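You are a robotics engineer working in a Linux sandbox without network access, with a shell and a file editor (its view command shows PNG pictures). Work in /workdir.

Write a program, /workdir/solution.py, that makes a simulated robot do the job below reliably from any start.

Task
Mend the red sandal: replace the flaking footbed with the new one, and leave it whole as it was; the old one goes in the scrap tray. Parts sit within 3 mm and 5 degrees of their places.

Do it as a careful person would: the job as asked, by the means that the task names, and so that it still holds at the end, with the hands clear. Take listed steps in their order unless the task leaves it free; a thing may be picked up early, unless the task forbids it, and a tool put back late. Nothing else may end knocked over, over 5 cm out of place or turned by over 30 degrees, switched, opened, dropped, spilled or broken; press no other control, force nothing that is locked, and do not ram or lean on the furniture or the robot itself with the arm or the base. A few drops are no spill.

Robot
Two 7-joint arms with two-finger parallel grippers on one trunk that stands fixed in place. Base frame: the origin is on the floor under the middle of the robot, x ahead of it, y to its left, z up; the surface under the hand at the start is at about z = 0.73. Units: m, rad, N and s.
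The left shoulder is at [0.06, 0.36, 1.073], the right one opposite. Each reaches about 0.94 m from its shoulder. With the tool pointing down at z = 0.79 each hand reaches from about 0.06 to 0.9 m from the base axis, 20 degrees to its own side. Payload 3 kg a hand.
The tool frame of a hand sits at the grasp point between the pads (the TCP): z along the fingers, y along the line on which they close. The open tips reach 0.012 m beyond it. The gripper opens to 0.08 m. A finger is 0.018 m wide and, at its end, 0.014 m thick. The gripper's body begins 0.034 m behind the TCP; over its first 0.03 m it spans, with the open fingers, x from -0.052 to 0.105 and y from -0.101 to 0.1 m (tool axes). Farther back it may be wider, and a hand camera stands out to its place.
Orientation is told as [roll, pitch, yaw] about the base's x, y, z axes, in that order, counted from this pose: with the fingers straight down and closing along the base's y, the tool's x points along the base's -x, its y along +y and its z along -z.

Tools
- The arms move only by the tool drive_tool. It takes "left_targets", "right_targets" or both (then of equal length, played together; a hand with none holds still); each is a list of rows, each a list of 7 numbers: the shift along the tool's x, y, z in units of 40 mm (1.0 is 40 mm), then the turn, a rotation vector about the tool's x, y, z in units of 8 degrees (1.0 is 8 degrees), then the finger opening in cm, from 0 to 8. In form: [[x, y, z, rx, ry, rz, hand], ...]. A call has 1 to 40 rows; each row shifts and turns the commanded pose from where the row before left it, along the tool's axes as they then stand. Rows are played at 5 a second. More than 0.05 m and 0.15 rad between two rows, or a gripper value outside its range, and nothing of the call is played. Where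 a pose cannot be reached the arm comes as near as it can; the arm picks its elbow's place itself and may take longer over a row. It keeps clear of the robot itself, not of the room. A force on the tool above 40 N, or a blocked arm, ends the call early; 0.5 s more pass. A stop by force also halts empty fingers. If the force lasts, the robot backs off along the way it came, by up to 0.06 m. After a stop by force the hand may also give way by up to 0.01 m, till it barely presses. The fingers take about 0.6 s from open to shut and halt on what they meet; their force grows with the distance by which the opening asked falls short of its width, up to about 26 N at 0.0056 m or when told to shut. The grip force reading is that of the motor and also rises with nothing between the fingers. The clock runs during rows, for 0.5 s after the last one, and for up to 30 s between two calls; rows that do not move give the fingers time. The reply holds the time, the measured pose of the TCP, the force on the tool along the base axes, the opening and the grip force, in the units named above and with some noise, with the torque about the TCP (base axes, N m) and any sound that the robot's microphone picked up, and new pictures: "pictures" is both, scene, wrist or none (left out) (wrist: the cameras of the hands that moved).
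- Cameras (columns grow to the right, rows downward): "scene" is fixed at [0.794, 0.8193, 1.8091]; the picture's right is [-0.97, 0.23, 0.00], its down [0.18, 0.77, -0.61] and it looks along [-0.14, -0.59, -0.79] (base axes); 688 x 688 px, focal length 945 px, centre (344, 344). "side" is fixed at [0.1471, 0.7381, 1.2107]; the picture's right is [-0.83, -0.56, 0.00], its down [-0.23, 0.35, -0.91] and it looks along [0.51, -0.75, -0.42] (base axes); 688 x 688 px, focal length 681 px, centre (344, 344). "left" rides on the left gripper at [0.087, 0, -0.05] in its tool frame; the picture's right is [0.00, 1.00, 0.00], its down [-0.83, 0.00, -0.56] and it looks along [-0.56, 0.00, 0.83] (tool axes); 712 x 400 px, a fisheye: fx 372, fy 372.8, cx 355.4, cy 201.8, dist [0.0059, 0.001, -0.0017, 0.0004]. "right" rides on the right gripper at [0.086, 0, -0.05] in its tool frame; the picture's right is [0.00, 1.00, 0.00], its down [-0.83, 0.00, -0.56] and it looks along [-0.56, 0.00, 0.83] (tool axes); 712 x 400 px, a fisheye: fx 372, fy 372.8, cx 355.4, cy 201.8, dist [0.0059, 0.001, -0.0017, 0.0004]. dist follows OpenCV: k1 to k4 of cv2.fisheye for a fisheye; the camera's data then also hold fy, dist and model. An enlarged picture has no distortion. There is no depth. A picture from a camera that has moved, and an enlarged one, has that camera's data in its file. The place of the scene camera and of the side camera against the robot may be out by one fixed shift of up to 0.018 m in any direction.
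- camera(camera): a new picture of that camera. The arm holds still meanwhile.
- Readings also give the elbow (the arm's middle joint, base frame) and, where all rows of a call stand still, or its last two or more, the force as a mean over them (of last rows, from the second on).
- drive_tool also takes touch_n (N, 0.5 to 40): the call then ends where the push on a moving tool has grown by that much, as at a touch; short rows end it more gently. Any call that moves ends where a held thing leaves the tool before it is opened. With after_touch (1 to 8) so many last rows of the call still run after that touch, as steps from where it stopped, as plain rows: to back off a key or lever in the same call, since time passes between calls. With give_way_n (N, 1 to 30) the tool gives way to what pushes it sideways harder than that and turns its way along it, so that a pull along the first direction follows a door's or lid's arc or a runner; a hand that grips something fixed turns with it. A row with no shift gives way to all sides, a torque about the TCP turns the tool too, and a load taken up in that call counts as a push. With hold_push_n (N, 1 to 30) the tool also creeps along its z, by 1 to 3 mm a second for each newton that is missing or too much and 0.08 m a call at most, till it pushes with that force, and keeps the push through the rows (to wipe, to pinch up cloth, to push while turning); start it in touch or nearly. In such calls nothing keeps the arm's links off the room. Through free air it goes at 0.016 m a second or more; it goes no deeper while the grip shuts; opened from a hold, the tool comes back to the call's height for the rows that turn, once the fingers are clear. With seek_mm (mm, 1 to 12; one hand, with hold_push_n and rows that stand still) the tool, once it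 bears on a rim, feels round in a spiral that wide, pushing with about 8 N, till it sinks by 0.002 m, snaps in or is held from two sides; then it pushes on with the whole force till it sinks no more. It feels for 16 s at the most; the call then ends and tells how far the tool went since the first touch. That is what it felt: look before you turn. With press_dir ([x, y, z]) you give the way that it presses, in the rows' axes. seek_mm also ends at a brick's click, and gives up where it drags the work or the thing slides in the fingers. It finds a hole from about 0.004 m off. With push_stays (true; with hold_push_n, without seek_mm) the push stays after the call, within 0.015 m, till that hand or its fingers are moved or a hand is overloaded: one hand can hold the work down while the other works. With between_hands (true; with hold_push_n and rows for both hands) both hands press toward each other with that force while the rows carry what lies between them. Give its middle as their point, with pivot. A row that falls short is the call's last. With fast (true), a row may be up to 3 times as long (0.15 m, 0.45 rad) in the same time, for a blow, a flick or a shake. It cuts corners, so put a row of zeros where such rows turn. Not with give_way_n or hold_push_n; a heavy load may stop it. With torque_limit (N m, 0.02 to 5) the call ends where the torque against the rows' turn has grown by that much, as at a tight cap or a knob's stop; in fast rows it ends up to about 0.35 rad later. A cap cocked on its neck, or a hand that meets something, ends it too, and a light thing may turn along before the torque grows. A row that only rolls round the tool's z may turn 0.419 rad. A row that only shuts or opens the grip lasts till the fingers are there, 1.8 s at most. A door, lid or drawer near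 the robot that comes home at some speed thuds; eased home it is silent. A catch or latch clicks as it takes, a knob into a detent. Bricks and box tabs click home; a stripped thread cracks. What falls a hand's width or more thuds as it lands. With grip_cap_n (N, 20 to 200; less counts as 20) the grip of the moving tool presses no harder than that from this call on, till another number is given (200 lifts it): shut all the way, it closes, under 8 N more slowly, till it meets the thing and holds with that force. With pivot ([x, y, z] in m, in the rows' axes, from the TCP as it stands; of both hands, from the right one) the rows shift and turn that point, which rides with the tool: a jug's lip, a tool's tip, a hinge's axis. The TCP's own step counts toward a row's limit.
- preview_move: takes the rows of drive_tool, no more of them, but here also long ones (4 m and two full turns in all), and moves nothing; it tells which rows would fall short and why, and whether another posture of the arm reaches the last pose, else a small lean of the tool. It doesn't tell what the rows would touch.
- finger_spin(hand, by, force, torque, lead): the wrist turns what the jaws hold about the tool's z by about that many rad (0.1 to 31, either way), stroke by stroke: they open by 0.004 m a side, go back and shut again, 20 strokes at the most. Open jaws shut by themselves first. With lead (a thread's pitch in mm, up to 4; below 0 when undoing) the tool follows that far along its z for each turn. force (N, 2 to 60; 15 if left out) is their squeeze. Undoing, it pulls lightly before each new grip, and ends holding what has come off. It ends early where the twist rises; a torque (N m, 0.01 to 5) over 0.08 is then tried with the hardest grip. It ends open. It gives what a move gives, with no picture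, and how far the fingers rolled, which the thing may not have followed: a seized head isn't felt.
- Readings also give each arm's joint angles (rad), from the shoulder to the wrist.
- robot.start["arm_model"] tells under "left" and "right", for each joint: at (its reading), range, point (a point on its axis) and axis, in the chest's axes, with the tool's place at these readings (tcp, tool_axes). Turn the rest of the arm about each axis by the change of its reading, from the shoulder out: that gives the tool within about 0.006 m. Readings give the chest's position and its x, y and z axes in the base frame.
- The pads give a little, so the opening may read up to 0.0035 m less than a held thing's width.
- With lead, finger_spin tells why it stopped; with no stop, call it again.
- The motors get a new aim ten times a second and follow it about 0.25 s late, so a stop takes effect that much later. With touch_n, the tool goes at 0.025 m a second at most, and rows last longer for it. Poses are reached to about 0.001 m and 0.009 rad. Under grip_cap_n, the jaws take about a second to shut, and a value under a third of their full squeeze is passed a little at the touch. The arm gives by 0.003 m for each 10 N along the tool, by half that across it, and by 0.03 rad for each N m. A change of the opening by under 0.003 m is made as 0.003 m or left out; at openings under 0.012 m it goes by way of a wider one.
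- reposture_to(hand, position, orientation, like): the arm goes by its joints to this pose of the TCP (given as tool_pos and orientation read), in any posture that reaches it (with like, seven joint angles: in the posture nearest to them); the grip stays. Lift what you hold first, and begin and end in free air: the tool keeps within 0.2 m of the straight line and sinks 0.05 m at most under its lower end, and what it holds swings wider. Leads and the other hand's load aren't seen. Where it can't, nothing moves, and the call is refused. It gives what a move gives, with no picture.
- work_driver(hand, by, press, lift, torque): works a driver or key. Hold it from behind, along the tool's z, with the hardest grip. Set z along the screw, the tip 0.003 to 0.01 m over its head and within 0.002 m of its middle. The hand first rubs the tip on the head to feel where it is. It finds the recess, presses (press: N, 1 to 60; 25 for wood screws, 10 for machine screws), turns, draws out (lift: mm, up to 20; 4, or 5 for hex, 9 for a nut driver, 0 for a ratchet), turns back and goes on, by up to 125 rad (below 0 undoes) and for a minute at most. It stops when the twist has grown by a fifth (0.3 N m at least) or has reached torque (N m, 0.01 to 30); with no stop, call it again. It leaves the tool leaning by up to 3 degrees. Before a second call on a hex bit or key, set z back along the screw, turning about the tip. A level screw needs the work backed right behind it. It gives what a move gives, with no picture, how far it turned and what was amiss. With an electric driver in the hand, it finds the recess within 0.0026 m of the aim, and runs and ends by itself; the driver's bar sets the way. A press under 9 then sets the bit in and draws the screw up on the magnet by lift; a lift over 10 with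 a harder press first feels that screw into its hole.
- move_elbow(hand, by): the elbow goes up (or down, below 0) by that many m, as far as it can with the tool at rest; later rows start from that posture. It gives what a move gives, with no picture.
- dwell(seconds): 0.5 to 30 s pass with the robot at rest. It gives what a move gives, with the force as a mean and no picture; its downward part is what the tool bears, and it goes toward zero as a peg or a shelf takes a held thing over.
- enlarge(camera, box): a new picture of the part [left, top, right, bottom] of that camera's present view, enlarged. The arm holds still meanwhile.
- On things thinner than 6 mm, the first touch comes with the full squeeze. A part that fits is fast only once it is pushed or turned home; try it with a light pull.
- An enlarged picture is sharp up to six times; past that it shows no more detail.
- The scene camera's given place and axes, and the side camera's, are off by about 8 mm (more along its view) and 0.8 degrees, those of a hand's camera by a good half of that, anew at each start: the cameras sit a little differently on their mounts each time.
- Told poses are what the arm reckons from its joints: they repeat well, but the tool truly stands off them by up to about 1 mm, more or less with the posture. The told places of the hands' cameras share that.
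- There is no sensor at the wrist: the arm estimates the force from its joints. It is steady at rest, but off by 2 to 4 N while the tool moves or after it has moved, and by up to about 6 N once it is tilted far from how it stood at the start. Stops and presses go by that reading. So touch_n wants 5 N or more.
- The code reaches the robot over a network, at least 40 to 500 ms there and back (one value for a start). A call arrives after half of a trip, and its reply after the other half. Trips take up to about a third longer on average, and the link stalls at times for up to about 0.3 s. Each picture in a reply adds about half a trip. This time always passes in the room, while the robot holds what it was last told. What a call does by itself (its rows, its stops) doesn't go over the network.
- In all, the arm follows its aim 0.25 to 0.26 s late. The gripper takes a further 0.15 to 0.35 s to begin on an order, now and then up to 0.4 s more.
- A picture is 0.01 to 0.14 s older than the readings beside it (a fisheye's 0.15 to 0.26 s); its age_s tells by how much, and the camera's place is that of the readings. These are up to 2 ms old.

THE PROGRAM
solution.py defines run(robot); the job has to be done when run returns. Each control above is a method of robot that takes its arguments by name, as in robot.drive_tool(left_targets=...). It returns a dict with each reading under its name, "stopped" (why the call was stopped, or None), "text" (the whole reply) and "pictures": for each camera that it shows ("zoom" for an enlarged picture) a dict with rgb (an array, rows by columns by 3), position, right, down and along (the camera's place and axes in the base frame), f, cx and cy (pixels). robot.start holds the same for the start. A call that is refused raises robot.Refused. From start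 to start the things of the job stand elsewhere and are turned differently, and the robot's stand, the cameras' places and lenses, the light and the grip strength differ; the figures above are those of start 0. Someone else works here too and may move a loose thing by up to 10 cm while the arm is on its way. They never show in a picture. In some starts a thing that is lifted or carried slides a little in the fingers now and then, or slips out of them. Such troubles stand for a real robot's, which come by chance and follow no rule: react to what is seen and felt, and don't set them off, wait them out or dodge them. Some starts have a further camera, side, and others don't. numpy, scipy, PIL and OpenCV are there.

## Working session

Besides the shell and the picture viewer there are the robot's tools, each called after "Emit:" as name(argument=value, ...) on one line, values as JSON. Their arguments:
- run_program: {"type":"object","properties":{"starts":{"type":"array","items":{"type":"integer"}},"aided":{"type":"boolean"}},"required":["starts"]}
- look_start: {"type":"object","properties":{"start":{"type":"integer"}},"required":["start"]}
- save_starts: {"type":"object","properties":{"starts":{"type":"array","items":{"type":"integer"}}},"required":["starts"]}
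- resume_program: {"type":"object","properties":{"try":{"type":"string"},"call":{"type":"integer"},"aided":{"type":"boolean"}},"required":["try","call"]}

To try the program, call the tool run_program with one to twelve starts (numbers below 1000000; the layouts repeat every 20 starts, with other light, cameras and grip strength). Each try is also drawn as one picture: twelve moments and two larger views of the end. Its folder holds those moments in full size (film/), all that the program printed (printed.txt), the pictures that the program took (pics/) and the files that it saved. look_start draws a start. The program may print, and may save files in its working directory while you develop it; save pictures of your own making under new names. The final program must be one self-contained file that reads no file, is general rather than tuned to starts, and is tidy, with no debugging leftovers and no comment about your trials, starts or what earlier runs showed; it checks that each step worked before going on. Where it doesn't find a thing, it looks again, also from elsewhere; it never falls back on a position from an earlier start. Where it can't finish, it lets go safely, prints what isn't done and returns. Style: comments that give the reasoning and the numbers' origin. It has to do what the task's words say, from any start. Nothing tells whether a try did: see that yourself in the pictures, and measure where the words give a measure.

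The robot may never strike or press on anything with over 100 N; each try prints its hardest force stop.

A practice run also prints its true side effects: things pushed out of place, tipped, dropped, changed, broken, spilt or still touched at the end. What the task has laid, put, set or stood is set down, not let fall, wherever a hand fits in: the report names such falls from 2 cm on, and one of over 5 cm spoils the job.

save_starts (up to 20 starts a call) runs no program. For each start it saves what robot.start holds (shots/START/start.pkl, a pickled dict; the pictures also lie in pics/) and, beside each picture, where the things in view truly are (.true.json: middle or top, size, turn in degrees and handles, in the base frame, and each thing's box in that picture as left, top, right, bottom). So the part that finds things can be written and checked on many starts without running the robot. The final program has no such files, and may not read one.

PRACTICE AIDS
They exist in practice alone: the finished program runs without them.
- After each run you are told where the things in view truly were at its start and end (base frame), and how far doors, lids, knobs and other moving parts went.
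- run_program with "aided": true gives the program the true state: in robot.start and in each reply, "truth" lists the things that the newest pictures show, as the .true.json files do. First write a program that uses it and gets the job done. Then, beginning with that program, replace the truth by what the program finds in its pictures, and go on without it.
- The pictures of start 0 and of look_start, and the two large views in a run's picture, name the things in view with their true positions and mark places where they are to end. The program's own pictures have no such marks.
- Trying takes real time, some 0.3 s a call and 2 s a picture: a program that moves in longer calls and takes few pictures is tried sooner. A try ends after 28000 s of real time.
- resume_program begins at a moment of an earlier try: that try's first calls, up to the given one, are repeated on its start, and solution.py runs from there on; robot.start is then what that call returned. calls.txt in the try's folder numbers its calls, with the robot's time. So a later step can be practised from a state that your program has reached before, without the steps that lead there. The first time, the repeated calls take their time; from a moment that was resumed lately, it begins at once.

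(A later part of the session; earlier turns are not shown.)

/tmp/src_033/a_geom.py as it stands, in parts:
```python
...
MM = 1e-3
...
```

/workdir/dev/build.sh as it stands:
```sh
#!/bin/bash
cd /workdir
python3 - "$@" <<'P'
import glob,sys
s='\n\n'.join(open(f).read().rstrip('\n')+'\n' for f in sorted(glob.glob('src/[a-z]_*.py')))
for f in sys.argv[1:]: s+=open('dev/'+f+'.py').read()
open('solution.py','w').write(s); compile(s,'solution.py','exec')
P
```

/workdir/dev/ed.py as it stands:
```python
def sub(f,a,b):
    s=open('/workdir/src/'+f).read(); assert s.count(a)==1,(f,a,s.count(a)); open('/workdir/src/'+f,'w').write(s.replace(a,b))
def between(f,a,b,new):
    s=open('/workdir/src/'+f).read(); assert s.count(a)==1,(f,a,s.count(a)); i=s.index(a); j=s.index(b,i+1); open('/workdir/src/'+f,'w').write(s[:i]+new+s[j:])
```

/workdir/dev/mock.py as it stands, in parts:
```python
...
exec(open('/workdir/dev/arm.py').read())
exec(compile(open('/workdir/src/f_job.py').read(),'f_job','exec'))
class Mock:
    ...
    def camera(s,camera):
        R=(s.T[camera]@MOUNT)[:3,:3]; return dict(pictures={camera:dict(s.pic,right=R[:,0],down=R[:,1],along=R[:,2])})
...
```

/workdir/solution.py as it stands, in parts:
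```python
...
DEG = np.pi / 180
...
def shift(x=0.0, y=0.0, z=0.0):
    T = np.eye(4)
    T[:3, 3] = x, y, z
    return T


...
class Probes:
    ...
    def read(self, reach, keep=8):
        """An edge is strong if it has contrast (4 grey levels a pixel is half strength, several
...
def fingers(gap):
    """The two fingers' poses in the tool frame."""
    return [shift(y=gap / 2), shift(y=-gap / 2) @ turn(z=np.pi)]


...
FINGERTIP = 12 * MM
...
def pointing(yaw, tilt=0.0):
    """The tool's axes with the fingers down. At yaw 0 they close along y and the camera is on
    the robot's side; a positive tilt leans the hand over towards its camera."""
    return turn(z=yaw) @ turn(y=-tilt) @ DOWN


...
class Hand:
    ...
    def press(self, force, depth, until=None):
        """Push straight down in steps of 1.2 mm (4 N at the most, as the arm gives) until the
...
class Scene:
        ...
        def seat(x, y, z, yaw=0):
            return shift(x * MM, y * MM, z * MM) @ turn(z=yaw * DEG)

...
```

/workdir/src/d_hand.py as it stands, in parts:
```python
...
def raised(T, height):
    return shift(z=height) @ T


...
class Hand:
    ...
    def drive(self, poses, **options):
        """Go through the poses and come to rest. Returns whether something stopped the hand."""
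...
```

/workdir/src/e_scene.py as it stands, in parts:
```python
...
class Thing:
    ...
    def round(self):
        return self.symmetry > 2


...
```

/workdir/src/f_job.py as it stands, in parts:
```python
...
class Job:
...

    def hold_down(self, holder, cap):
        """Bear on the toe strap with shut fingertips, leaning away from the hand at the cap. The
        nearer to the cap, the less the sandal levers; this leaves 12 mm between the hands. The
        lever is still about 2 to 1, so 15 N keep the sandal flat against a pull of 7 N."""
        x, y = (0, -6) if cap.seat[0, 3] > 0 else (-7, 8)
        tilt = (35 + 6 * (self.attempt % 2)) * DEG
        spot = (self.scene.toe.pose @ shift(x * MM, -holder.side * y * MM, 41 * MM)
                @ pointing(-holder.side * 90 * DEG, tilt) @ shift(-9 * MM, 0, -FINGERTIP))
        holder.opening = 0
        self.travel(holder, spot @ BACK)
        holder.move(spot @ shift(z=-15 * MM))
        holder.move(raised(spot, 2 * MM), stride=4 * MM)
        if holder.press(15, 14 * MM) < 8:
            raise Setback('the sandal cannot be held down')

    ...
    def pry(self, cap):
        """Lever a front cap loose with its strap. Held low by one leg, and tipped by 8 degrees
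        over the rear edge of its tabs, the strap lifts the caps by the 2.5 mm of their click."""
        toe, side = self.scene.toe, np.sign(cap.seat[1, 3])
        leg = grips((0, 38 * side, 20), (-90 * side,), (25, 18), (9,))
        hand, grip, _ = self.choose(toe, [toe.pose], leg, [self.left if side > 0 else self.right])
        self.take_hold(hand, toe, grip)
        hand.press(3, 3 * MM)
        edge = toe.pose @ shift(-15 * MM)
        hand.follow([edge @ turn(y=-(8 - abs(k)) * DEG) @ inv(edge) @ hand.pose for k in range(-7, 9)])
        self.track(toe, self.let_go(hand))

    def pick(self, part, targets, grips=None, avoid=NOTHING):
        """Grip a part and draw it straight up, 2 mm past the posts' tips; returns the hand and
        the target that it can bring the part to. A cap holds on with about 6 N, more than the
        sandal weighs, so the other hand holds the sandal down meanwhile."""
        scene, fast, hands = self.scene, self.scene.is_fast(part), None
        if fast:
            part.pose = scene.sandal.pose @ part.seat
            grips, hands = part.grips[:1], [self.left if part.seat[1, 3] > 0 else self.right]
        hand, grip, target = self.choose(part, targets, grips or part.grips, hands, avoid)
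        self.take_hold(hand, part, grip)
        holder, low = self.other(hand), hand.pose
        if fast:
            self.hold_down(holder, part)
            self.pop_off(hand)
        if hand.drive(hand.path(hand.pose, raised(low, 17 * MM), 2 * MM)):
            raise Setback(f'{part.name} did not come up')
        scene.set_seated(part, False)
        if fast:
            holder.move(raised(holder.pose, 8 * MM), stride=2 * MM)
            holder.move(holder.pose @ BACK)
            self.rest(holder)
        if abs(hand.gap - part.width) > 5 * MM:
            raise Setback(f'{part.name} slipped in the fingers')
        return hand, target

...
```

Emit:
resume_program(try="055_start9", call=265)

```text
start 9: the program ran to its end; ended at 494 s after 2 calls; force stops 0; side effects: rs toe strap is still touched; rs cap3 is still touched; picture: runs/056_start9/film.png
truly, at the start (base frame, m): red sandal sole middle [0.554, 0.012, 0.747], turned -55.0 degrees; new footbed middle [0.672, 0.24, 0.748], turned 0.0 degrees; heel pad middle [0.502, 0.086, 0.757], turned -55.0 degrees; toe strap middle [0.586, -0.032, 0.775], turned -55.0 degrees; ankle strap middle [0.509, 0.076, 0.786], turned -55.0 degrees; brass cap middle [0.538, -0.066, 0.763], turned -55.0 degrees; brass cap middle [0.633, 0.001, 0.763], turned -55.0 degrees; brass cap middle [0.479, 0.033, 0.763], turned -55.0 degrees; brass cap middle [0.559, 0.09, 0.763], turned -55.0 degrees; flaking footbed middle [0.554, 0.012, 0.751], turned -55.0 degrees; scrap tray top [0.614, -0.335, 0.734], turned -103.0 degrees; scrap tray middle [0.614, -0.335, 0.745], turned -103.0 degrees; leaflet middle [0.931, 0.035, 0.863], turned -92.0 degrees
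truly, at the end (base frame, m): red sandal sole middle [0.501, 0.001, 0.747], turned -1.0 degrees; new footbed middle [0.672, 0.24, 0.748], turned 0.0 degrees; heel pad middle [0.411, 0.003, 0.757], turned -4.0 degrees; toe strap middle [0.556, 0.001, 0.775], turned -1.0 degrees; ankle strap middle [0.423, 0.003, 0.786], turned -1.0 degrees; brass cap middle [0.596, -0.092, 0.736], turned 0.0 degrees; brass cap middle [0.521, 0.107, 0.736], turned 3.0 degrees; brass cap middle [0.44, -0.047, 0.763], turned -1.0 degrees; brass cap middle [0.441, 0.051, 0.763], turned -1.0 degrees; flaking footbed middle [0.501, 0.001, 0.751], turned -1.0 degrees; scrap tray top [0.614, -0.335, 0.734], turned -103.0 degrees; scrap tray middle [0.614, -0.335, 0.745], turned -103.0 degrees; leaflet middle [0.931, 0.035, 0.863], turned -92.0 degrees
[-3.9, -2.2, 19.0] [0.15, 0.1, 0.13] [0.8, 0.7, -0.1] [0.21, 0.16, 0.0] [ -0.51566202 -35.00772128  89.61059916] [0.2578, 0.275, 1.318] [0.3071, -0.3062, 1.28]
0.0070506030086147295
```

```bash
cd /workdir; cat > dev/probe2.py <<'E'

def run(robot):
    job = Job(robot); L, R = job.left, job.right; L.opening = R.opening = 0; T = L.pose
    F = lambda h: (h.readings[h.name + '_ft_force'], h.readings[h.name + '_moment'])
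    for k in range(4):
        s = L.drive([raised(L.pose, 0.6 * MM)]); print(s, L.sounds, F(L), F(R), np.round((L.pose - T)[:3, 3] * 1e3, 1))
        if L.sounds: break
    print(L.readings['text'][:400])
    for t in robot.camera(camera='scene')['truth']:
        if t['name'] in ('ankle strap', 'toe strap', 'red sandal sole'): print(t['name'], t['centre'], t['tilt'])
E
dev/build.sh probe2
```

```text
(no output)
```

View /workdir/runs/056_start9/film.png

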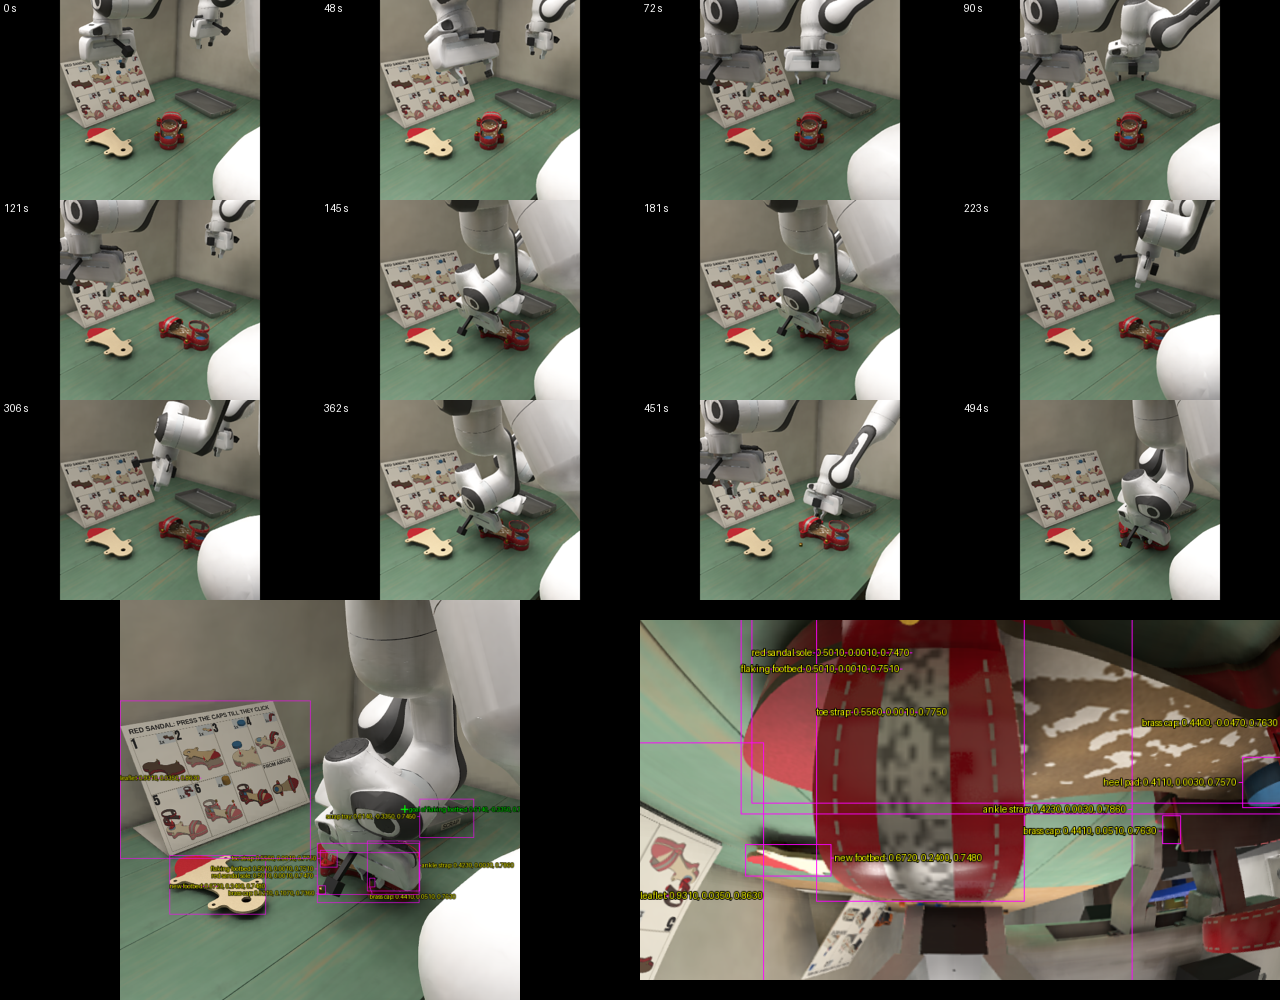

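Emit:
resume_program(try="055_start9", call=265, aided=true)

```text
start 9: the program ran to its end; ended at 494 s after 2 calls; force stops 0; side effects: rs toe strap is still touched; rs cap3 is still touched; picture: runs/057_start9/film.png
truly, at the start (base frame, m): red sandal sole middle [0.554, 0.012, 0.747], turned -55.0 degrees; new footbed middle [0.672, 0.24, 0.748], turned 0.0 degrees; heel pad middle [0.502, 0.086, 0.757], turned -55.0 degrees; toe strap middle [0.586, -0.032, 0.775], turned -55.0 degrees; ankle strap middle [0.509, 0.076, 0.786], turned -55.0 degrees; brass cap middle [0.538, -0.066, 0.763], turned -55.0 degrees; brass cap middle [0.633, 0.001, 0.763], turned -55.0 degrees; brass cap middle [0.479, 0.033, 0.763], turned -55.0 degrees; brass cap middle [0.559, 0.09, 0.763], turned -55.0 degrees; flaking footbed middle [0.554, 0.012, 0.751], turned -55.0 degrees; scrap tray top [0.614, -0.335, 0.734], turned -103.0 degrees; scrap tray middle [0.614, -0.335, 0.745], turned -103.0 degrees; leaflet middle [0.931, 0.035, 0.863], turned -92.0 degrees
truly, at the end (base frame, m): red sandal sole middle [0.501, 0.001, 0.747], turned -1.0 degrees; new footbed middle [0.672, 0.24, 0.748], turned 0.0 degrees; heel pad middle [0.411, 0.003, 0.757], turned -4.0 degrees; toe strap middle [0.556, 0.001, 0.775], turned -1.0 degrees; ankle strap middle [0.423, 0.003, 0.786], turned -1.0 degrees; brass cap middle [0.521, 0.107, 0.736], turned 3.0 degrees; brass cap middle [0.44, -0.047, 0.763], turned -1.0 degrees; brass cap middle [0.441, 0.051, 0.765], turned -1.0 degrees; flaking footbed middle [0.501, 0.001, 0.751], turned -1.0 degrees; scrap tray middle [0.614, -0.335, 0.745], turned -103.0 degrees; leaflet middle [0.931, 0.035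, 0.863], turned -92.0 degrees
False heard: pop ([1.1, 1.1, -1.1], [-0.1, 0.15, -0.14]) ([-3.6, -1.9, 18.5], [0.16, 0.09, 0.11]) [-0.4 -0.2  2.4]
clock: 493.7
left_tool_pos: [0.4406, 0.0551, 0.776]
left_orientation: [0.002, -0.314, -1.585]
left_ft_force: [1.1, 1.1, -1.1]
left_moment: [-0.1, 0.15, -0.14]
left_finger_gap: 0.0129
left_gripper_force: 28.0
left_joint angles: [0.241, 0.478, 0.449, 2.457, 0.693, 0.084, -1.644]
left_elbow: [0.2569, 0.2751, 1.3191]
right_tool_pos: [0.5488, 0.0092, 0.8101]
right_orientation: [-0.009, -0.613, 1.564]
r
red sandal sole [0.501, 0.001, 0.747] 0
toe strap [0.556, 0.001, 0.775] 0
ankle strap [0.423, 0.003, 0.786] 0
```

```bash
cd /workdir; cat > /tmp/e.py <<'E'
exec(open('dev/ed.py').read())
between('f_job.py', '    def hold_down(self, holder, cap):', '        holder.opening = 0', '''    def hold_down(self, holder, cap):
        """Bear on the toe strap with shut fingertips, leaning away from the hand at the cap. The
        nearer to the cap, the less the sandal levers; this leaves 12 mm between the hands. The
        lever is still over 2 to 1, so it takes 11 N to keep the sandal flat against a pull of 5 N."""
        across = (6 if cap.seat[0, 3] > 0 else -8) * MM
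        tilt = (35 + 6 * (self.attempt % 2)) * DEG
        spot = (self.scene.toe.pose @ shift(0, holder.side * across, 41 * MM)
                @ pointing(-holder.side * 90 * DEG, tilt) @ shift(-9 * MM, 0, -FINGERTIP))
''')
sub('f_job.py', 'if holder.press(15, 14 * MM) < 8:', 'if holder.press(11, 12 * MM) < 7:')
sub('f_job.py', 'A cap holds on with about 6 N, more than the', 'A cap holds on with about 5 N, more than the')
sub('f_job.py', '''        """Lever a front cap loose with its strap. Held low by one leg, and tipped by 8 degrees
        over the rear edge of its tabs, the strap lifts the caps by the 2.5 mm of their click."""''', '''        """Lever a front cap loose with its strap: one that has clicked anew holds with more than the
        15 N at which it slides in the fingers. Held low by one leg, and tipped by 8 degrees over
        the rear edge of its tabs, the strap lifts the caps by the 2.5 mm of their click."""''')
E
python3 /tmp/e.py; dev/build.sh; awk 'length>120' solution.py | wc -l; wc solution.py; python3 -m pyflakes solution.py 2>&1 | head -3; python3 dev/mock.py 0,5 2>&1 | tail -6 | cut -c1-200
```

```text
0
 1836 12275 95124 solution.py
python3.13: No module named pyflakes
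Done.
0 249 drives 146s tray y -0.20 [(np.float64(-0.374), [0.57, -0.34, 1.01]), (np.float64(-0.368), [0.57, -0.34, 1.01]), (np.float64(-0.365), [0.57, -0.34, 1.01])] 35 reposts 0 [(np.float64(3.3), np.floa
Done.
5 252 drives 112s tray y -0.32 [(np.float64(-0.369), [0.57, -0.34, 1.01]), (np.float64(-0.363), [0.57, -0.34, 1.01]), (np.float64(-0.362), [0.57, -0.34, 1.01])] 35 reposts 0 [(np.float64(4.2), np.floa
```

Emit:
run_program(starts=[300,303,306,309,312,313,314,315,316,317,318,319])

```text
start 300: the program ran to its end; ended at 816 s after 496 calls; force stops 0; side effects: none; picture: runs/058_start300/film.png
truly, at the start (base frame, m): red sandal sole middle [0.611, 0.072, 0.747], turned -92.0 degrees; new footbed middle [0.622, 0.34, 0.748], turned 0.0 degrees; heel pad middle [0.613, 0.162, 0.757], turned -92.0 degrees; toe strap middle [0.609, 0.017, 0.775], turned -92.0 degrees; ankle strap middle [0.613, 0.15, 0.786], turned -92.0 degrees; brass cap middle [0.551, 0.019, 0.763], turned -92.0 degrees; brass cap middle [0.667, 0.015, 0.763], turned -92.0 degrees; brass cap middle [0.563, 0.133, 0.763], turned -92.0 degrees; brass cap middle [0.661, 0.13, 0.763], turned -92.0 degrees; flaking footbed middle [0.611, 0.072, 0.751], turned -92.0 degrees; scrap tray top [0.584, -0.197, 0.734], turned -95.0 degrees; scrap tray middle [0.584, -0.197, 0.745], turned -95.0 degrees
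truly, at the end (base frame, m): red sandal sole middle [0.607, 0.072, 0.747], turned -89.0 degrees; new footbed middle [0.607, 0.073, 0.751], turned -89.0 degrees; heel pad middle [0.605, 0.162, 0.757], turned -91.0 degrees; toe strap middle [0.608, 0.018, 0.775], turned -90.0 degrees; ankle strap middle [0.605, 0.15, 0.786], turned -89.0 degrees; brass cap middle [0.549, 0.017, 0.763], turned -88.0 degrees; brass cap middle [0.665, 0.018, 0.763], turned -90.0 degrees; brass cap middle [0.557, 0.132, 0.763], turned -90.0 degrees; brass cap middle [0.655, 0.133, 0.763], turned -89.0 degrees; flaking footbed middle [0.583, -0.197, 0.736], turned -5.0 degrees; scrap tray top [0.584, -0.197, 0.734], turned -95.0 degrees; scrap tray middle [0.584, -0.197, 0.745], turned -95.0 degrees; leaflet middle [0.879, 0.112, 0.863], turned -88.0 degrees
Done.

start 303: the program ran to its end; ended at 745 s after 475 calls; force stops 0; side effects: none; picture: runs/058_start303/film.png
truly, at the start (base frame, m): red sandal sole middle [0.671, 0.091, 0.747], turned -90.0 degrees; new footbed middle [0.672, 0.34, 0.748], turned 0.0 degrees; heel pad middle [0.671, 0.182, 0.757], turned -90.0 degrees; toe strap middle [0.671, 0.037, 0.775], turned -90.0 degrees; ankle strap middle [0.671, 0.169, 0.786], turned -90.0 degrees; brass cap middle [0.613, 0.036, 0.763], turned -90.0 degrees; brass cap middle [0.729, 0.037, 0.763], turned -90.0 degrees; brass cap middle [0.622, 0.151, 0.763], turned -90.0 degrees; brass cap middle [0.72, 0.152, 0.763], turned -90.0 degrees; flaking footbed middle [0.671, 0.092, 0.751], turned -90.0 degrees; scrap tray top [0.665, -0.249, 0.734], turned -79.0 degrees; scrap tray middle [0.665, -0.249, 0.745], turned -79.0 degrees
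truly, at the end (base frame, m): red sandal sole middle [0.667, 0.093, 0.747], turned -88.0 degrees; new footbed middle [0.667, 0.094, 0.751], turned -88.0 degrees; heel pad middle [0.663, 0.183, 0.757], turned -99.0 degrees; toe strap middle [0.67, 0.038, 0.775], turned -89.0 degrees; ankle strap middle [0.664, 0.171, 0.786], turned -87.0 degrees; brass cap middle [0.611, 0.036, 0.763], turned -87.0 degrees; brass cap middle [0.727, 0.04, 0.763], turned -88.0 degrees; brass cap middle [0.616, 0.151, 0.763], turned -88.0 degrees; brass cap middle [0.714, 0.155, 0.763], turned -88.0 degrees; flaking footbed middle [0.663, -0.251, 0.736], turned 11.0 degrees; scrap tray top [0.665, -0.249, 0.734], turned -79.0 degrees; scrap tray middle [0.665, -0.249, 0.745], turned -79.0 degrees
Done.

start 306: the program ran to its end; ended at 820 s after 507 calls; force stops 0; side effects: none; picture: runs/058_start306/film.png
truly, at the start (base frame, m): red sandal sole middle [0.502, 0.025, 0.747], turned -95.0 degrees; new footbed middle [0.622, 0.34, 0.748], turned 0.0 degrees; heel pad middle [0.51, 0.114, 0.757], turned -95.0 degrees; toe strap middle [0.498, -0.03, 0.775], turned -95.0 degrees; ankle strap middle [0.509, 0.102, 0.786], turned -95.0 degrees; brass cap middle [0.44, -0.025, 0.763], turned -95.0 degrees; brass cap middle [0.556, -0.035, 0.763], turned -95.0 degrees; brass cap middle [0.459, 0.089, 0.763], turned -95.0 degrees; brass cap middle [0.556, 0.08, 0.763], turned -95.0 degrees; flaking footbed middle [0.502, 0.025, 0.751], turned -95.0 degrees; scrap tray top [0.613, -0.249, 0.734], turned -101.0 degrees; leaflet middle [0.875, 0.112, 0.863], turned -85.0 degrees; scrap tray middle [0.613, -0.249, 0.745], turned -101.0 degrees
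truly, at the end (base frame, m): red sandal sole middle [0.501, 0.024, 0.747], turned -93.0 degrees; new footbed middle [0.5, 0.024, 0.751], turned -93.0 degrees; heel pad middle [0.504, 0.113, 0.757], turned -102.0 degrees; toe strap middle [0.497, -0.031, 0.775], turned -94.0 degrees; ankle strap middle [0.504, 0.102, 0.786], turned -92.0 degrees; brass cap middle [0.44, -0.028, 0.763], turned -92.0 degrees; brass cap middle [0.556, -0.034, 0.763], turned -93.0 degrees; brass cap middle [0.455, 0.087, 0.763], turned -93.0 degrees; brass cap middle [0.553, 0.082, 0.763], turned -93.0 degrees; flaking footbed middle [0.612, -0.249, 0.736], turned -11.0 degrees; scrap tray top [0.613, -0.249, 0.734], turned -101.0 degrees; scrap tray middle [0.613, -0.249, 0.745], turned -101.0 degrees; leaflet middle [0.875, 0.112, 0.863], turned -85.0 degrees
Done.

start 309: the program ran to its end; ended at 861 s after 516 calls; force stops 0; side effects: none; picture: runs/058_start309/film.png
truly, at the start (base frame, m): red sandal sole middle [0.554, 0.012, 0.747], turned -55.0 degrees; new footbed middle [0.672, 0.24, 0.748], turned 0.0 degrees; heel pad middle [0.502, 0.086, 0.757], turned -55.0 degrees; toe strap middle [0.586, -0.032, 0.775], turned -55.0 degrees; ankle strap middle [0.509, 0.076, 0.786], turned -55.0 degrees; brass cap middle [0.538, -0.066, 0.763], turned -55.0 degrees; brass cap middle [0.633, 0.001, 0.763], turned -55.0 degrees; brass cap middle [0.479, 0.033, 0.763], turned -55.0 degrees; brass cap middle [0.559, 0.09, 0.763], turned -55.0 degrees; flaking footbed middle [0.554, 0.012, 0.751], turned -55.0 degrees; scrap tray top [0.614, -0.335, 0.734], turned -103.0 degrees; scrap tray middle [0.614, -0.335, 0.745], turned -103.0 degrees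; leaflet middle [0.931, 0.035, 0.863], turned -92.0 degrees
truly, at the end (base frame, m): red sandal sole middle [0.552, 0.012, 0.747], turned -53.0 degrees; new footbed middle [0.552, 0.011, 0.751], turned -53.0 degrees; heel pad middle [0.497, 0.082, 0.757], turned -56.0 degrees; toe strap middle [0.586, -0.032, 0.775], turned -54.0 degrees; ankle strap middle [0.504, 0.073, 0.786], turned -52.0 degrees; brass cap middle [0.539, -0.067, 0.763], turned -52.0 degrees; brass cap middle [0.632, 0.003, 0.763], turned -37.0 degrees; brass cap middle [0.477, 0.03, 0.763], turned -54.0 degrees; brass cap middle [0.555, 0.089, 0.763], turned -53.0 degrees; flaking footbed middle [0.613, -0.334, 0.736], turned -13.0 degrees; scrap tray top [0.614, -0.335, 0.734], turned -103.0 degrees; scrap tray middle [0.614, -0.335, 0.745], turned -103.0 degrees
Setback: the fingers missed the left front cap.
Done.

start 312: the program ran to its end; ended at 940 s after 485 calls; force stops 0; side effects: none; picture: runs/058_start312/film.png
truly, at the start (base frame, m): red sandal sole middle [0.612, 0.008, 0.747], turned -124.0 degrees; new footbed middle [0.622, 0.29, 0.748], turned 0.0 degrees; heel pad middle [0.662, 0.083, 0.757], turned -124.0 degrees; toe strap middle [0.581, -0.038, 0.775], turned -124.0 degrees; ankle strap middle [0.656, 0.073, 0.786], turned -124.0 degrees; brass cap middle [0.533, -0.005, 0.763], turned -124.0 degrees; brass cap middle [0.63, -0.07, 0.763], turned -124.0 degrees; brass cap middle [0.605, 0.085, 0.763], turned -124.0 degrees; brass cap middle [0.686, 0.03, 0.763], turned -124.0 degrees; flaking footbed middle [0.612, 0.008, 0.751], turned -124.0 degrees; scrap tray top [0.585, -0.301, 0.734], turned -105.0 degrees; scrap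 tray middle [0.585, -0.301, 0.745], turned -105.0 degrees; leaflet middle [0.88, 0.05, 0.863], turned -89.0 degrees
truly, at the end (base frame, m): red sandal sole middle [0.61, 0.01, 0.747], turned -122.0 degrees; new footbed middle [0.61, 0.011, 0.751], turned -122.0 degrees; heel pad middle [0.657, 0.087, 0.757], turned -126.0 degrees; toe strap middle [0.582, -0.037, 0.775], turned -123.0 degrees; ankle strap middle [0.65, 0.077, 0.786], turned -121.0 degrees; brass cap middle [0.532, -0.006, 0.763], turned -122.0 degrees; brass cap middle [0.63, -0.067, 0.763], turned -121.0 degrees; brass cap middle [0.6, 0.087, 0.763], turned -121.0 degrees; brass cap middle [0.683, 0.035, 0.763], turned -121.0 degrees; flaking footbed middle [0.583, -0.299, 0.736], turned -15.0 degrees; scrap tray top [0.585, -0.301, 0.734], turned -105.0 degrees; scrap tray middle [0.585, -0.301, 0.745], turned -105.0 degrees
Done.

start 313: the program ran to its end; ended at 921 s after 514 calls; force stops 0; side effects: none; picture: runs/058_start313/film.png
truly, at the start (base frame, m): red sandal sole middle [0.667, 0.031, 0.747], turned -61.0 degrees; new footbed middle [0.722, 0.29, 0.748], turned 0.0 degrees; heel pad middle [0.623, 0.109, 0.757], turned -61.0 degrees; toe strap middle [0.693, -0.017, 0.775], turned -61.0 degrees; ankle strap middle [0.629, 0.099, 0.786], turned -61.0 degrees; brass cap middle [0.642, -0.046, 0.763], turned -61.0 degrees; brass cap middle [0.744, 0.011, 0.763], turned -61.0 degrees; brass cap middle [0.594, 0.059, 0.763], turned -61.0 degrees; brass cap middle [0.68, 0.107, 0.763], turned -61.0 degrees; flaking footbed middle [0.666, 0.031, 0.751], turned -61.0 degrees; scrap tray top [0.644, -0.256, 0.734], turned -99.0 degrees; scrap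 tray middle [0.644, -0.256, 0.745], turned -99.0 degrees
truly, at the end (base frame, m): red sandal sole middle [0.665, 0.031, 0.747], turned -60.0 degrees; new footbed middle [0.664, 0.032, 0.751], turned -60.0 degrees; heel pad middle [0.618, 0.109, 0.757], turned -59.0 degrees; toe strap middle [0.693, -0.016, 0.775], turned -60.0 degrees; ankle strap middle [0.625, 0.098, 0.786], turned -59.0 degrees; brass cap middle [0.642, -0.046, 0.763], turned -59.0 degrees; brass cap middle [0.742, 0.013, 0.763], turned -33.0 degrees; brass cap middle [0.592, 0.058, 0.763], turned -60.0 degrees; brass cap middle [0.677, 0.108, 0.763], turned -60.0 degrees; flaking footbed middle [0.644, -0.254, 0.736], turned -9.0 degrees; scrap tray top [0.644, -0.256, 0.734], turned -99.0 degrees; scrap tray middle [0.644, -0.256, 0.745], turned -99.0 degrees
Setback: the fingers missed the left front cap.
Done.

start 314: the program ran to its end; ended at 750 s after 477 calls; force stops 0; side effects: none; picture: runs/058_start314/film.png
truly, at the start (base frame, m): red sandal sole middle [0.728, 0.056, 0.747], turned -141.0 degrees; new footbed middle [0.722, 0.29, 0.748], turned 0.0 degrees; heel pad middle [0.798, 0.113, 0.757], turned -141.0 degrees; toe strap middle [0.685, 0.022, 0.775], turned -141.0 degrees; ankle strap middle [0.788, 0.105, 0.786], turned -141.0 degrees; brass cap middle [0.649, 0.067, 0.763], turned -141.0 degrees; brass cap middle [0.721, -0.023, 0.763], turned -141.0 degrees; brass cap middle [0.744, 0.132, 0.763], turned -141.0 degrees; brass cap middle [0.805, 0.056, 0.763], turned -141.0 degrees; flaking footbed middle [0.728, 0.056, 0.751], turned -141.0 degrees; scrap tray top [0.668, -0.255, 0.734], turned -71.0 degrees; scrap tray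 middle [0.668, -0.255, 0.745], turned -71.0 degrees
truly, at the end (base frame, m): red sandal sole middle [0.727, 0.059, 0.747], turned -139.0 degrees; new footbed middle [0.727, 0.059, 0.751], turned -139.0 degrees; heel pad middle [0.795, 0.119, 0.757], turned -147.0 degrees; toe strap middle [0.686, 0.023, 0.775], turned -140.0 degrees; ankle strap middle [0.786, 0.11, 0.786], turned -139.0 degrees; brass cap middle [0.648, 0.067, 0.763], turned -139.0 degrees; brass cap middle [0.723, -0.021, 0.763], turned -140.0 degrees; brass cap middle [0.741, 0.135, 0.763], turned -140.0 degrees; brass cap middle [0.805, 0.061, 0.763], turned -139.0 degrees; flaking footbed middle [0.667, -0.254, 0.736], turned 18.0 degrees; scrap tray top [0.668, -0.255, 0.734], turned -71.0 degrees; scrap tray middle [0.668, -0.255, 0.745], turned -71.0 degrees
Done.

start 315: the program ran to its end; ended at 989 s after 511 calls; force stops 0; side effects: none; picture: runs/058_start315/film.png
truly, at the start (base frame, m): red sandal sole middle [0.593, 0.087, 0.747], turned -160.0 degrees; new footbed middle [0.722, 0.29, 0.748], turned 0.0 degrees; heel pad middle [0.678, 0.118, 0.757], turned -160.0 degrees; toe strap middle [0.542, 0.068, 0.775], turned -160.0 degrees; ankle strap middle [0.667, 0.114, 0.786], turned -160.0 degrees; brass cap middle [0.522, 0.122, 0.763], turned -160.0 degrees; brass cap middle [0.562, 0.013, 0.763], turned -160.0 degrees; brass cap middle [0.633, 0.154, 0.763], turned -160.0 degrees; brass cap middle [0.667, 0.062, 0.763], turned -160.0 degrees; flaking footbed middle [0.594, 0.087, 0.751], turned -160.0 degrees; scrap tray top [0.668, -0.281, 0.734], turned -76.0 degrees; scrap tray middle [0.668, -0.281, 0.745], turned -76.0 degrees
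truly, at the end (base frame, m): red sandal sole middle [0.593, 0.087, 0.747], turned -158.0 degrees; new footbed middle [0.593, 0.087, 0.751], turned -158.0 degrees; heel pad middle [0.676, 0.122, 0.757], turned -169.0 degrees; toe strap middle [0.542, 0.067, 0.775], turned -159.0 degrees; ankle strap middle [0.665, 0.116, 0.786], turned -158.0 degrees; brass cap middle [0.521, 0.121, 0.763], turned -158.0 degrees; brass cap middle [0.563, 0.013, 0.763], turned -159.0 degrees; brass cap middle [0.631, 0.155, 0.763], turned -137.0 degrees; brass cap middle [0.667, 0.063, 0.763], turned -158.0 degrees; flaking footbed middle [0.667, -0.282, 0.736], turned 14.0 degrees; scrap tray top [0.668, -0.281, 0.734], turned -76.0 degrees; scrap tray middle [0.668, -0.281, 0.745], turned -76.0 degrees
Done.

start 316: the program ran to its end; ended at 900 s after 534 calls; force stops 0; side effects: none; picture: runs/058_start316/film.png
truly, at the start (base frame, m): red sandal sole middle [0.651, -0.013, 0.747], turned -72.0 degrees; new footbed middle [0.722, 0.24, 0.748], turned 0.0 degrees; heel pad middle [0.623, 0.073, 0.757], turned -72.0 degrees; toe strap middle [0.668, -0.065, 0.775], turned -72.0 degrees; ankle strap middle [0.627, 0.061, 0.786], turned -72.0 degrees; brass cap middle [0.613, -0.083, 0.763], turned -72.0 degrees; brass cap middle [0.723, -0.047, 0.763], turned -72.0 degrees; brass cap middle [0.586, 0.029, 0.763], turned -72.0 degrees; brass cap middle [0.679, 0.06, 0.763], turned -72.0 degrees; flaking footbed middle [0.651, -0.013, 0.751], turned -72.0 degrees; scrap tray top [0.732, -0.336, 0.734], turned -91.0 degrees; scrap tray middle [0.732, -0.336, 0.745], turned -91.0 degrees
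truly, at the end (base frame, m): red sandal sole middle [0.649, -0.014, 0.747], turned -71.0 degrees; new footbed middle [0.649, -0.014, 0.751], turned -71.0 degrees; heel pad middle [0.619, 0.071, 0.757], turned -72.0 degrees; toe strap middle [0.667, -0.066, 0.775], turned -72.0 degrees; ankle strap middle [0.623, 0.059, 0.786], turned -70.0 degrees; brass cap middle [0.612, -0.085, 0.763], turned -46.0 degrees; brass cap middle [0.722, -0.047, 0.763], turned -72.0 degrees; brass cap middle [0.583, 0.027, 0.763], turned -71.0 degrees; brass cap middle [0.676, 0.059, 0.763], turned -71.0 degrees; flaking footbed middle [0.731, -0.336, 0.736], turned -1.0 degrees; scrap tray top [0.732, -0.336, 0.734], turned -91.0 degrees; scrap tray middle [0.732, -0.336, 0.745], turned -91.0 degrees
Setback: the ankle strap does not go down on its seat.
Done.

start 317: the program ran to its end; ended at 892 s after 547 calls; force stops 0; side effects: none; picture: runs/058_start317/film.png
truly, at the start (base frame, m): red sandal sole middle [0.534, 0.04, 0.747], turned -110.0 degrees; new footbed middle [0.622, 0.29, 0.748], turned 0.0 degrees; heel pad middle [0.564, 0.124, 0.757], turned -110.0 degrees; toe strap middle [0.515, -0.012, 0.775], turned -110.0 degrees; ankle strap middle [0.56, 0.113, 0.786], turned -110.0 degrees; brass cap middle [0.46, 0.008, 0.763], turned -110.0 degrees; brass cap middle [0.569, -0.032, 0.763], turned -110.0 degrees; brass cap middle [0.508, 0.113, 0.763], turned -110.0 degrees; brass cap middle [0.6, 0.08, 0.763], turned -110.0 degrees; flaking footbed middle [0.534, 0.04, 0.751], turned -110.0 degrees; scrap tray top [0.621, -0.309, 0.734], turned -84.0 degrees; scrap tray middle [0.621, -0.309, 0.745], turned -84.0 degrees
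truly, at the end (base frame, m): red sandal sole middle [0.532, 0.039, 0.747], turned -109.0 degrees; new footbed middle [0.532, 0.04, 0.751], turned -108.0 degrees; heel pad middle [0.559, 0.125, 0.757], turned -117.0 degrees; toe strap middle [0.514, -0.013, 0.775], turned -110.0 degrees; ankle strap middle [0.556, 0.114, 0.786], turned -108.0 degrees; brass cap middle [0.459, 0.006, 0.763], turned -109.0 degrees; brass cap middle [0.569, -0.031, 0.763], turned -109.0 degrees; brass cap middle [0.505, 0.112, 0.763], turned -110.0 degrees; brass cap middle [0.598, 0.08, 0.763], turned -84.0 degrees; flaking footbed middle [0.619, -0.309, 0.736], turned 6.0 degrees; scrap tray top [0.621, -0.309, 0.734], turned -84.0 degrees; scrap tray middle [0.621, -0.309, 0.745], turned -84.0 degrees
Setback: the left front cap did not come up.
Done.

start 318: the program ran to its end; ended at 751 s after 486 calls; force stops 0; side effects: none; picture: runs/058_start318/film.png
truly, at the start (base frame, m): red sandal sole middle [0.529, 0.057, 0.747], turned -67.0 degrees; new footbed middle [0.622, 0.34, 0.748], turned 0.0 degrees; heel pad middle [0.493, 0.14, 0.757], turned -67.0 degrees; toe strap middle [0.55, 0.006, 0.775], turned -67.0 degrees; ankle strap middle [0.498, 0.128, 0.786], turned -67.0 degrees; brass cap middle [0.497, -0.017, 0.763], turned -67.0 degrees; brass cap middle [0.604, 0.029, 0.763], turned -67.0 degrees; brass cap middle [0.46, 0.093, 0.763], turned -67.0 degrees; brass cap middle [0.55, 0.131, 0.763], turned -67.0 degrees; flaking footbed middle [0.528, 0.057, 0.751], turned -67.0 degrees; scrap tray top [0.593, -0.258, 0.734], turned -110.0 degrees; scrap tray middle [0.593, -0.258, 0.745], turned -110.0 degrees; leaflet middle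 [0.885, 0.129, 0.863], turned -91.0 degrees
truly, at the end (base frame, m): red sandal sole middle [0.529, 0.056, 0.747], turned -65.0 degrees; new footbed middle [0.528, 0.056, 0.751], turned -65.0 degrees; heel pad middle [0.489, 0.137, 0.757], turned -67.0 degrees; toe strap middle [0.552, 0.006, 0.775], turned -66.0 degrees; ankle strap middle [0.495, 0.126, 0.786], turned -65.0 degrees; brass cap middle [0.499, -0.018, 0.763], turned -65.0 degrees; brass cap middle [0.604, 0.03, 0.763], turned -65.0 degrees; brass cap middle [0.459, 0.09, 0.763], turned -65.0 degrees; brass cap middle [0.548, 0.131, 0.763], turned -65.0 degrees; flaking footbed middle [0.594, -0.259, 0.736], turned -20.0 degrees; scrap tray top [0.593, -0.258, 0.734], turned -110.0 degrees; scrap tray middle [0.593, -0.258, 0.745], turned -110.0 degrees; leaflet middle [0.885, 0.129, 0.863], turned -91.0 degrees
Done.

start 319: the program ran to its end; ended at 816 s after 492 calls; force stops 1, the hardest at 40 N; side effects: none; picture: runs/058_start319/film.png
truly, at the start (base frame, m): red sandal sole middle [0.451, 0.081, 0.747], turned -110.0 degrees; new footbed middle [0.622, 0.34, 0.748], turned 0.0 degrees; heel pad middle [0.482, 0.165, 0.757], turned -110.0 degrees; toe strap middle [0.432, 0.029, 0.775], turned -110.0 degrees; ankle strap middle [0.478, 0.154, 0.786], turned -110.0 degrees; brass cap middle [0.378, 0.049, 0.763], turned -110.0 degrees; brass cap middle [0.487, 0.009, 0.763], turned -110.0 degrees; brass cap middle [0.426, 0.154, 0.763], turned -110.0 degrees; brass cap middle [0.518, 0.12, 0.763], turned -110.0 degrees; flaking footbed middle [0.451, 0.081, 0.751], turned -110.0 degrees; scrap tray top [0.617, -0.256, 0.734], turned -92.0 degrees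; scrap tray middle [0.617, -0.256, 0.745], turned -92.0 degrees; leaflet middle [0.862, 0.083, 0.863], turned -88.0 degrees
truly, at the end (base frame, m): red sandal sole middle [0.45, 0.081, 0.747], turned -109.0 degrees; new footbed middle [0.45, 0.081, 0.751], turned -109.0 degrees; heel pad middle [0.479, 0.167, 0.757], turned -113.0 degrees; toe strap middle [0.432, 0.029, 0.775], turned -110.0 degrees; ankle strap middle [0.475, 0.155, 0.786], turned -109.0 degrees; brass cap middle [0.378, 0.048, 0.763], turned -108.0 degrees; brass cap middle [0.487, 0.01, 0.763], turned -110.0 degrees; brass cap middle [0.424, 0.153, 0.763], turned -110.0 degrees; brass cap middle [0.516, 0.122, 0.763], turned -109.0 degrees; flaking footbed middle [0.617, -0.253, 0.736], turned -2.0 degrees; scrap tray top [0.617, -0.256, 0.734], turned -92.0 degrees; scrap tray middle [0.617, -0.256, 0.745], turned -92.0 degrees; leaflet middle [0.862, 0.083, 0.863], turned -88.0 degrees
Done.
```

```bash
cd /workdir; cp solution.py /tmp/fallback_058.py; rm -rf /tmp/src_058; cp -r src /tmp/src_058; ls runs/058_start309; ls runs/058_start309/pics | wc -l; ls runs/058_start309/pics | grep png | tr '\n' ' ' | sed 's/.png//g; s/_left/L/g; s/_right/R/g; s/_zoom/Z/g'; echo; tail -3 runs/058_start309/calls.txt; cat dev/mont.py | head -20
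```

```text
calls.txt
film
film.png
pics
printed.txt
solution.py
218
000L 000R 000_scene 000_side 002L 004L 007L 009R 011R 014R 020L 024L 028L 036R 039R 044R 048R 058R 064L 092L 093Z 097L 098Z 105R 132R 133Z 137R 138Z 147L 173L 174Z 178L 179Z 185R 213R 214Z 219R 220Z 227L 234L 238L 246R 253R 257R 260R 267R 268Z 272R 273Z 276R 283R 289R 293R 299L 306L 308L 317L 322R 323Z 330R 331Z 337R 338Z 342R 349R 357R 363L 370L 378L 385R 386Z 392R 393Z 407R 408Z 414L 415Z 421L 422Z 437L 438Z 446R 447Z 461R 462Z 477R 478Z 483L 485Z 494L 495Z 498L 499Z 503L 504Z 509L 510Z 513L 514Z 518L 519Z 524L 525Z 534L 535Z 550L 551Z 554L 562L 
514 856.0 s camera
515 859.5 s drive_tool
516 860.9 s reposture_to
import sys
from PIL import Image, ImageDraw
def mont(files, out, cols=2, w=700):
    ims=[Image.open(f).convert('RGB') for f in files]
    ims=[i.resize((w,int(i.height*w/i.width)),Image.LANCZOS) for i in ims]
    rows=[ims[i:i+cols] for i in range(0,len(ims),cols)]
    H=sum(max(i.height for i in r) for r in rows)
    M=Image.new('RGB',(w*cols,H)); y=0; k=0
    for r in rows:
        for j,i in enumerate(r):
            M.paste(i,(j*w,y)); ImageDraw.Draw(M).text((j*w+3,y+3),files[k].split('/')[-1],fill=(255,255,0)); k+=1
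        y+=max(i.height for i in r)
    M.save(out)
if __name__=='__main__':
    mont(sys.argv[3:],'/tmp/m.png',int(sys.argv[1]),int(sys.argv[2]))
```

```bash
cd /workdir/runs/058_start309/pics; python3 ../../../dev/mont.py 4 330 485_zoom.png 483_left.png 494_left.png 495_zoom.png 499_zoom.png 504_zoom.png 524_left.png 525_zoom.png 268_zoom.png 323_zoom.png 331_zoom.png 338_zoom.png
```

```text
(no output)
```

View /tmp/m.png

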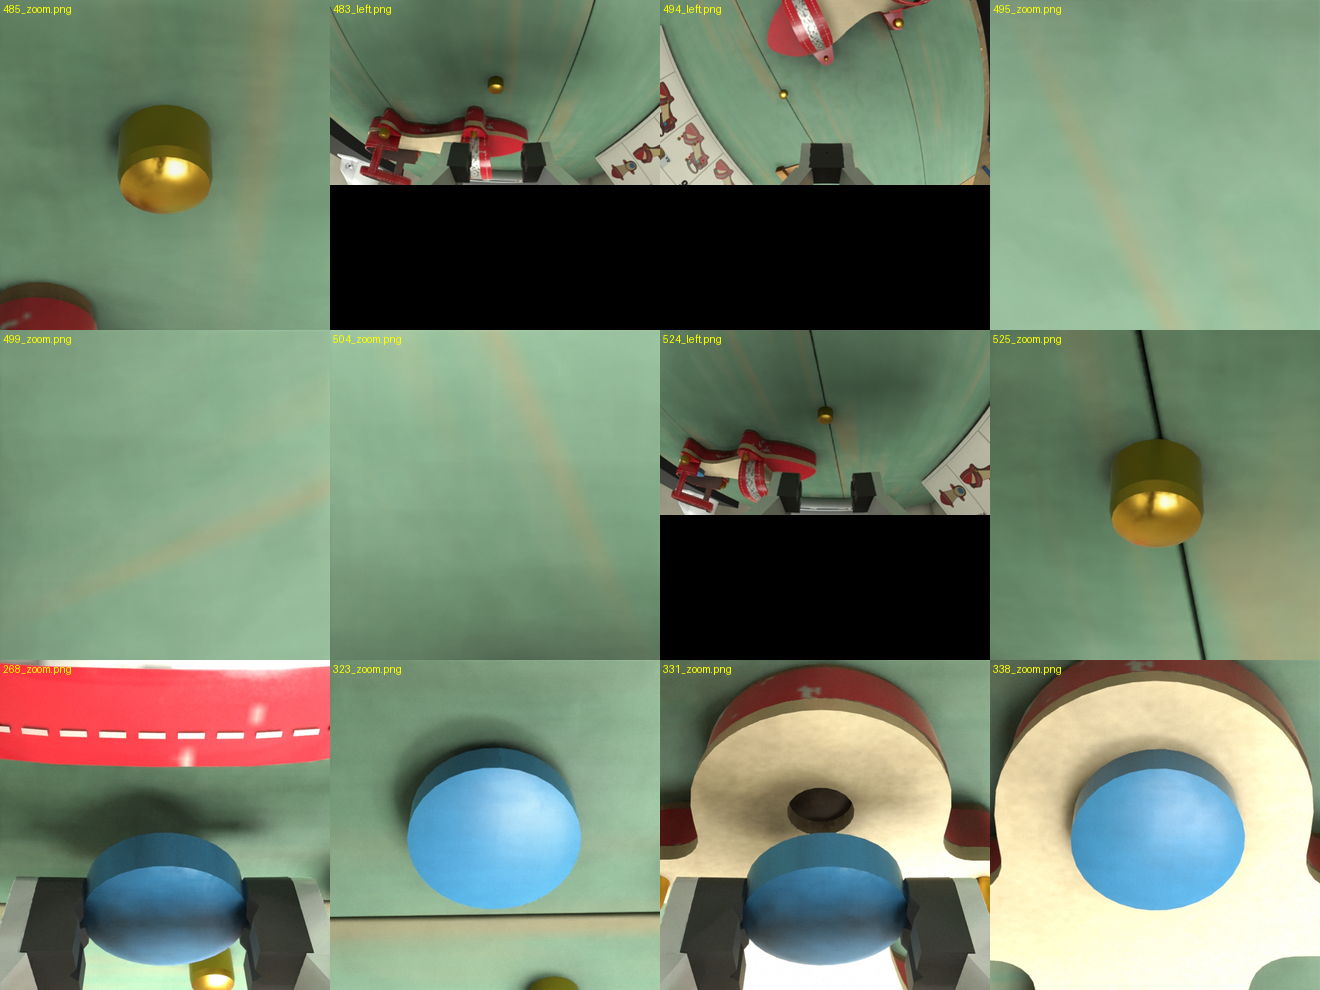

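```bash
cd /workdir; for k in 313 316 317; do echo $k; ls runs/058_start$k/pics | grep png | tr '\n' ' ' | sed 's/.png//g; s/_left/L/g; s/_right/R/g; s/_zoom/Z/g' | cut -d' ' -f17-; echo; done
```

```text
313
053R 063R 069L 097L 098Z 102L 103Z 110R 139R 140Z 144R 145Z 152L 178L 179Z 183L 184Z 190R 216R 217Z 221R 222Z 229L 239L 243L 251R 259R 263R 267R 273R 274Z 279R 280Z 283R 289R 294R 298R 302L 309L 311L 319L 325R 326Z 333R 334Z 343R 344Z 348R 354R 363R 368L 376L 385L 391R 392Z 399R 400Z 414R 415Z 422L 423Z 430L 431Z 446L 447Z 453R 454Z 460R 461Z 477R 478Z 484L 485Z 497L 498Z 502L 503Z 507L 508Z 512L 513Z 516L 517Z 522L 523Z 527L 528Z 535L 536Z 550L 551Z 555L 563L 

316
051R 061R 067L 094L 095Z 100L 101Z 108R 139R 140Z 144R 145Z 151L 179L 180Z 185L 186Z 190R 216R 217Z 221R 222Z 229L 237L 242L 250R 258R 262R 265R 273R 274Z 278R 279Z 283R 289R 296R 300R 306L 313L 315L 323L 329R 330Z 337R 338Z 345R 346Z 350R 356R 365R 370L 378L 395L 399L 403L 406L 409L 413L 416L 421L 426L 432L 440L 447R 448Z 455R 456Z 472R 473Z 479L 480Z 486L 487Z 502L 503Z 508R 509Z 515R 516Z 531R 532Z 538L 539Z 548L 549Z 564L 565Z 571R 578R 

317
050R 059R 066L 096L 097Z 102L 103Z 108R 134R 135Z 140R 141Z 146L 173L 174Z 179L 180Z 184R 218R 219Z 223R 224Z 232L 239L 243L 251R 257R 262R 268L 276L 277Z 281L 282Z 287R 294R 300R 304R 310L 317L 319L 328L 333L 334Z 341L 342Z 350L 351Z 362R 369R 375R 382L 389L 397L 406R 407Z 415R 416Z 432R 433Z 441L 442Z 449L 450Z 465L 466Z 472R 473Z 482R 483Z 498R 499Z 506L 507Z 522L 523Z 526L 527Z 531L 532Z 536L 537Z 540L 541Z 544L 545Z 550L 551Z 557L 558Z 573L 574Z 579R 590R 
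```

```bash
cd /workdir/runs; python3 ../dev/mont.py 3 440 058_start313/pics/{484_left,497_left,527_left}.png 058_start316/pics/{370_left,378_left,395_left,409_left,426_left,440_left}.png 058_start317/pics/{506_left,522_left,549_left}.png 2>&1 | tail -1 || true; ls 058_start317/pics/55*png
```

```text
FileNotFoundError: [Errno 2] No such file or directory: '058_start317/pics/549_left.png'
058_start317/pics/550_left.png
058_start317/pics/551_zoom.png
058_start317/pics/557_left.png
058_start317/pics/558_zoom.png
```

```bash
cd /workdir/runs; python3 ../dev/mont.py 3 440 058_start313/pics/{484_left,497_left,527_left}.png 058_start316/pics/{370_left,378_left,395_left,409_left,426_left,440_left}.png 058_start317/pics/{506_left,522_left,550_left}.png
```

```text
(no output)
```

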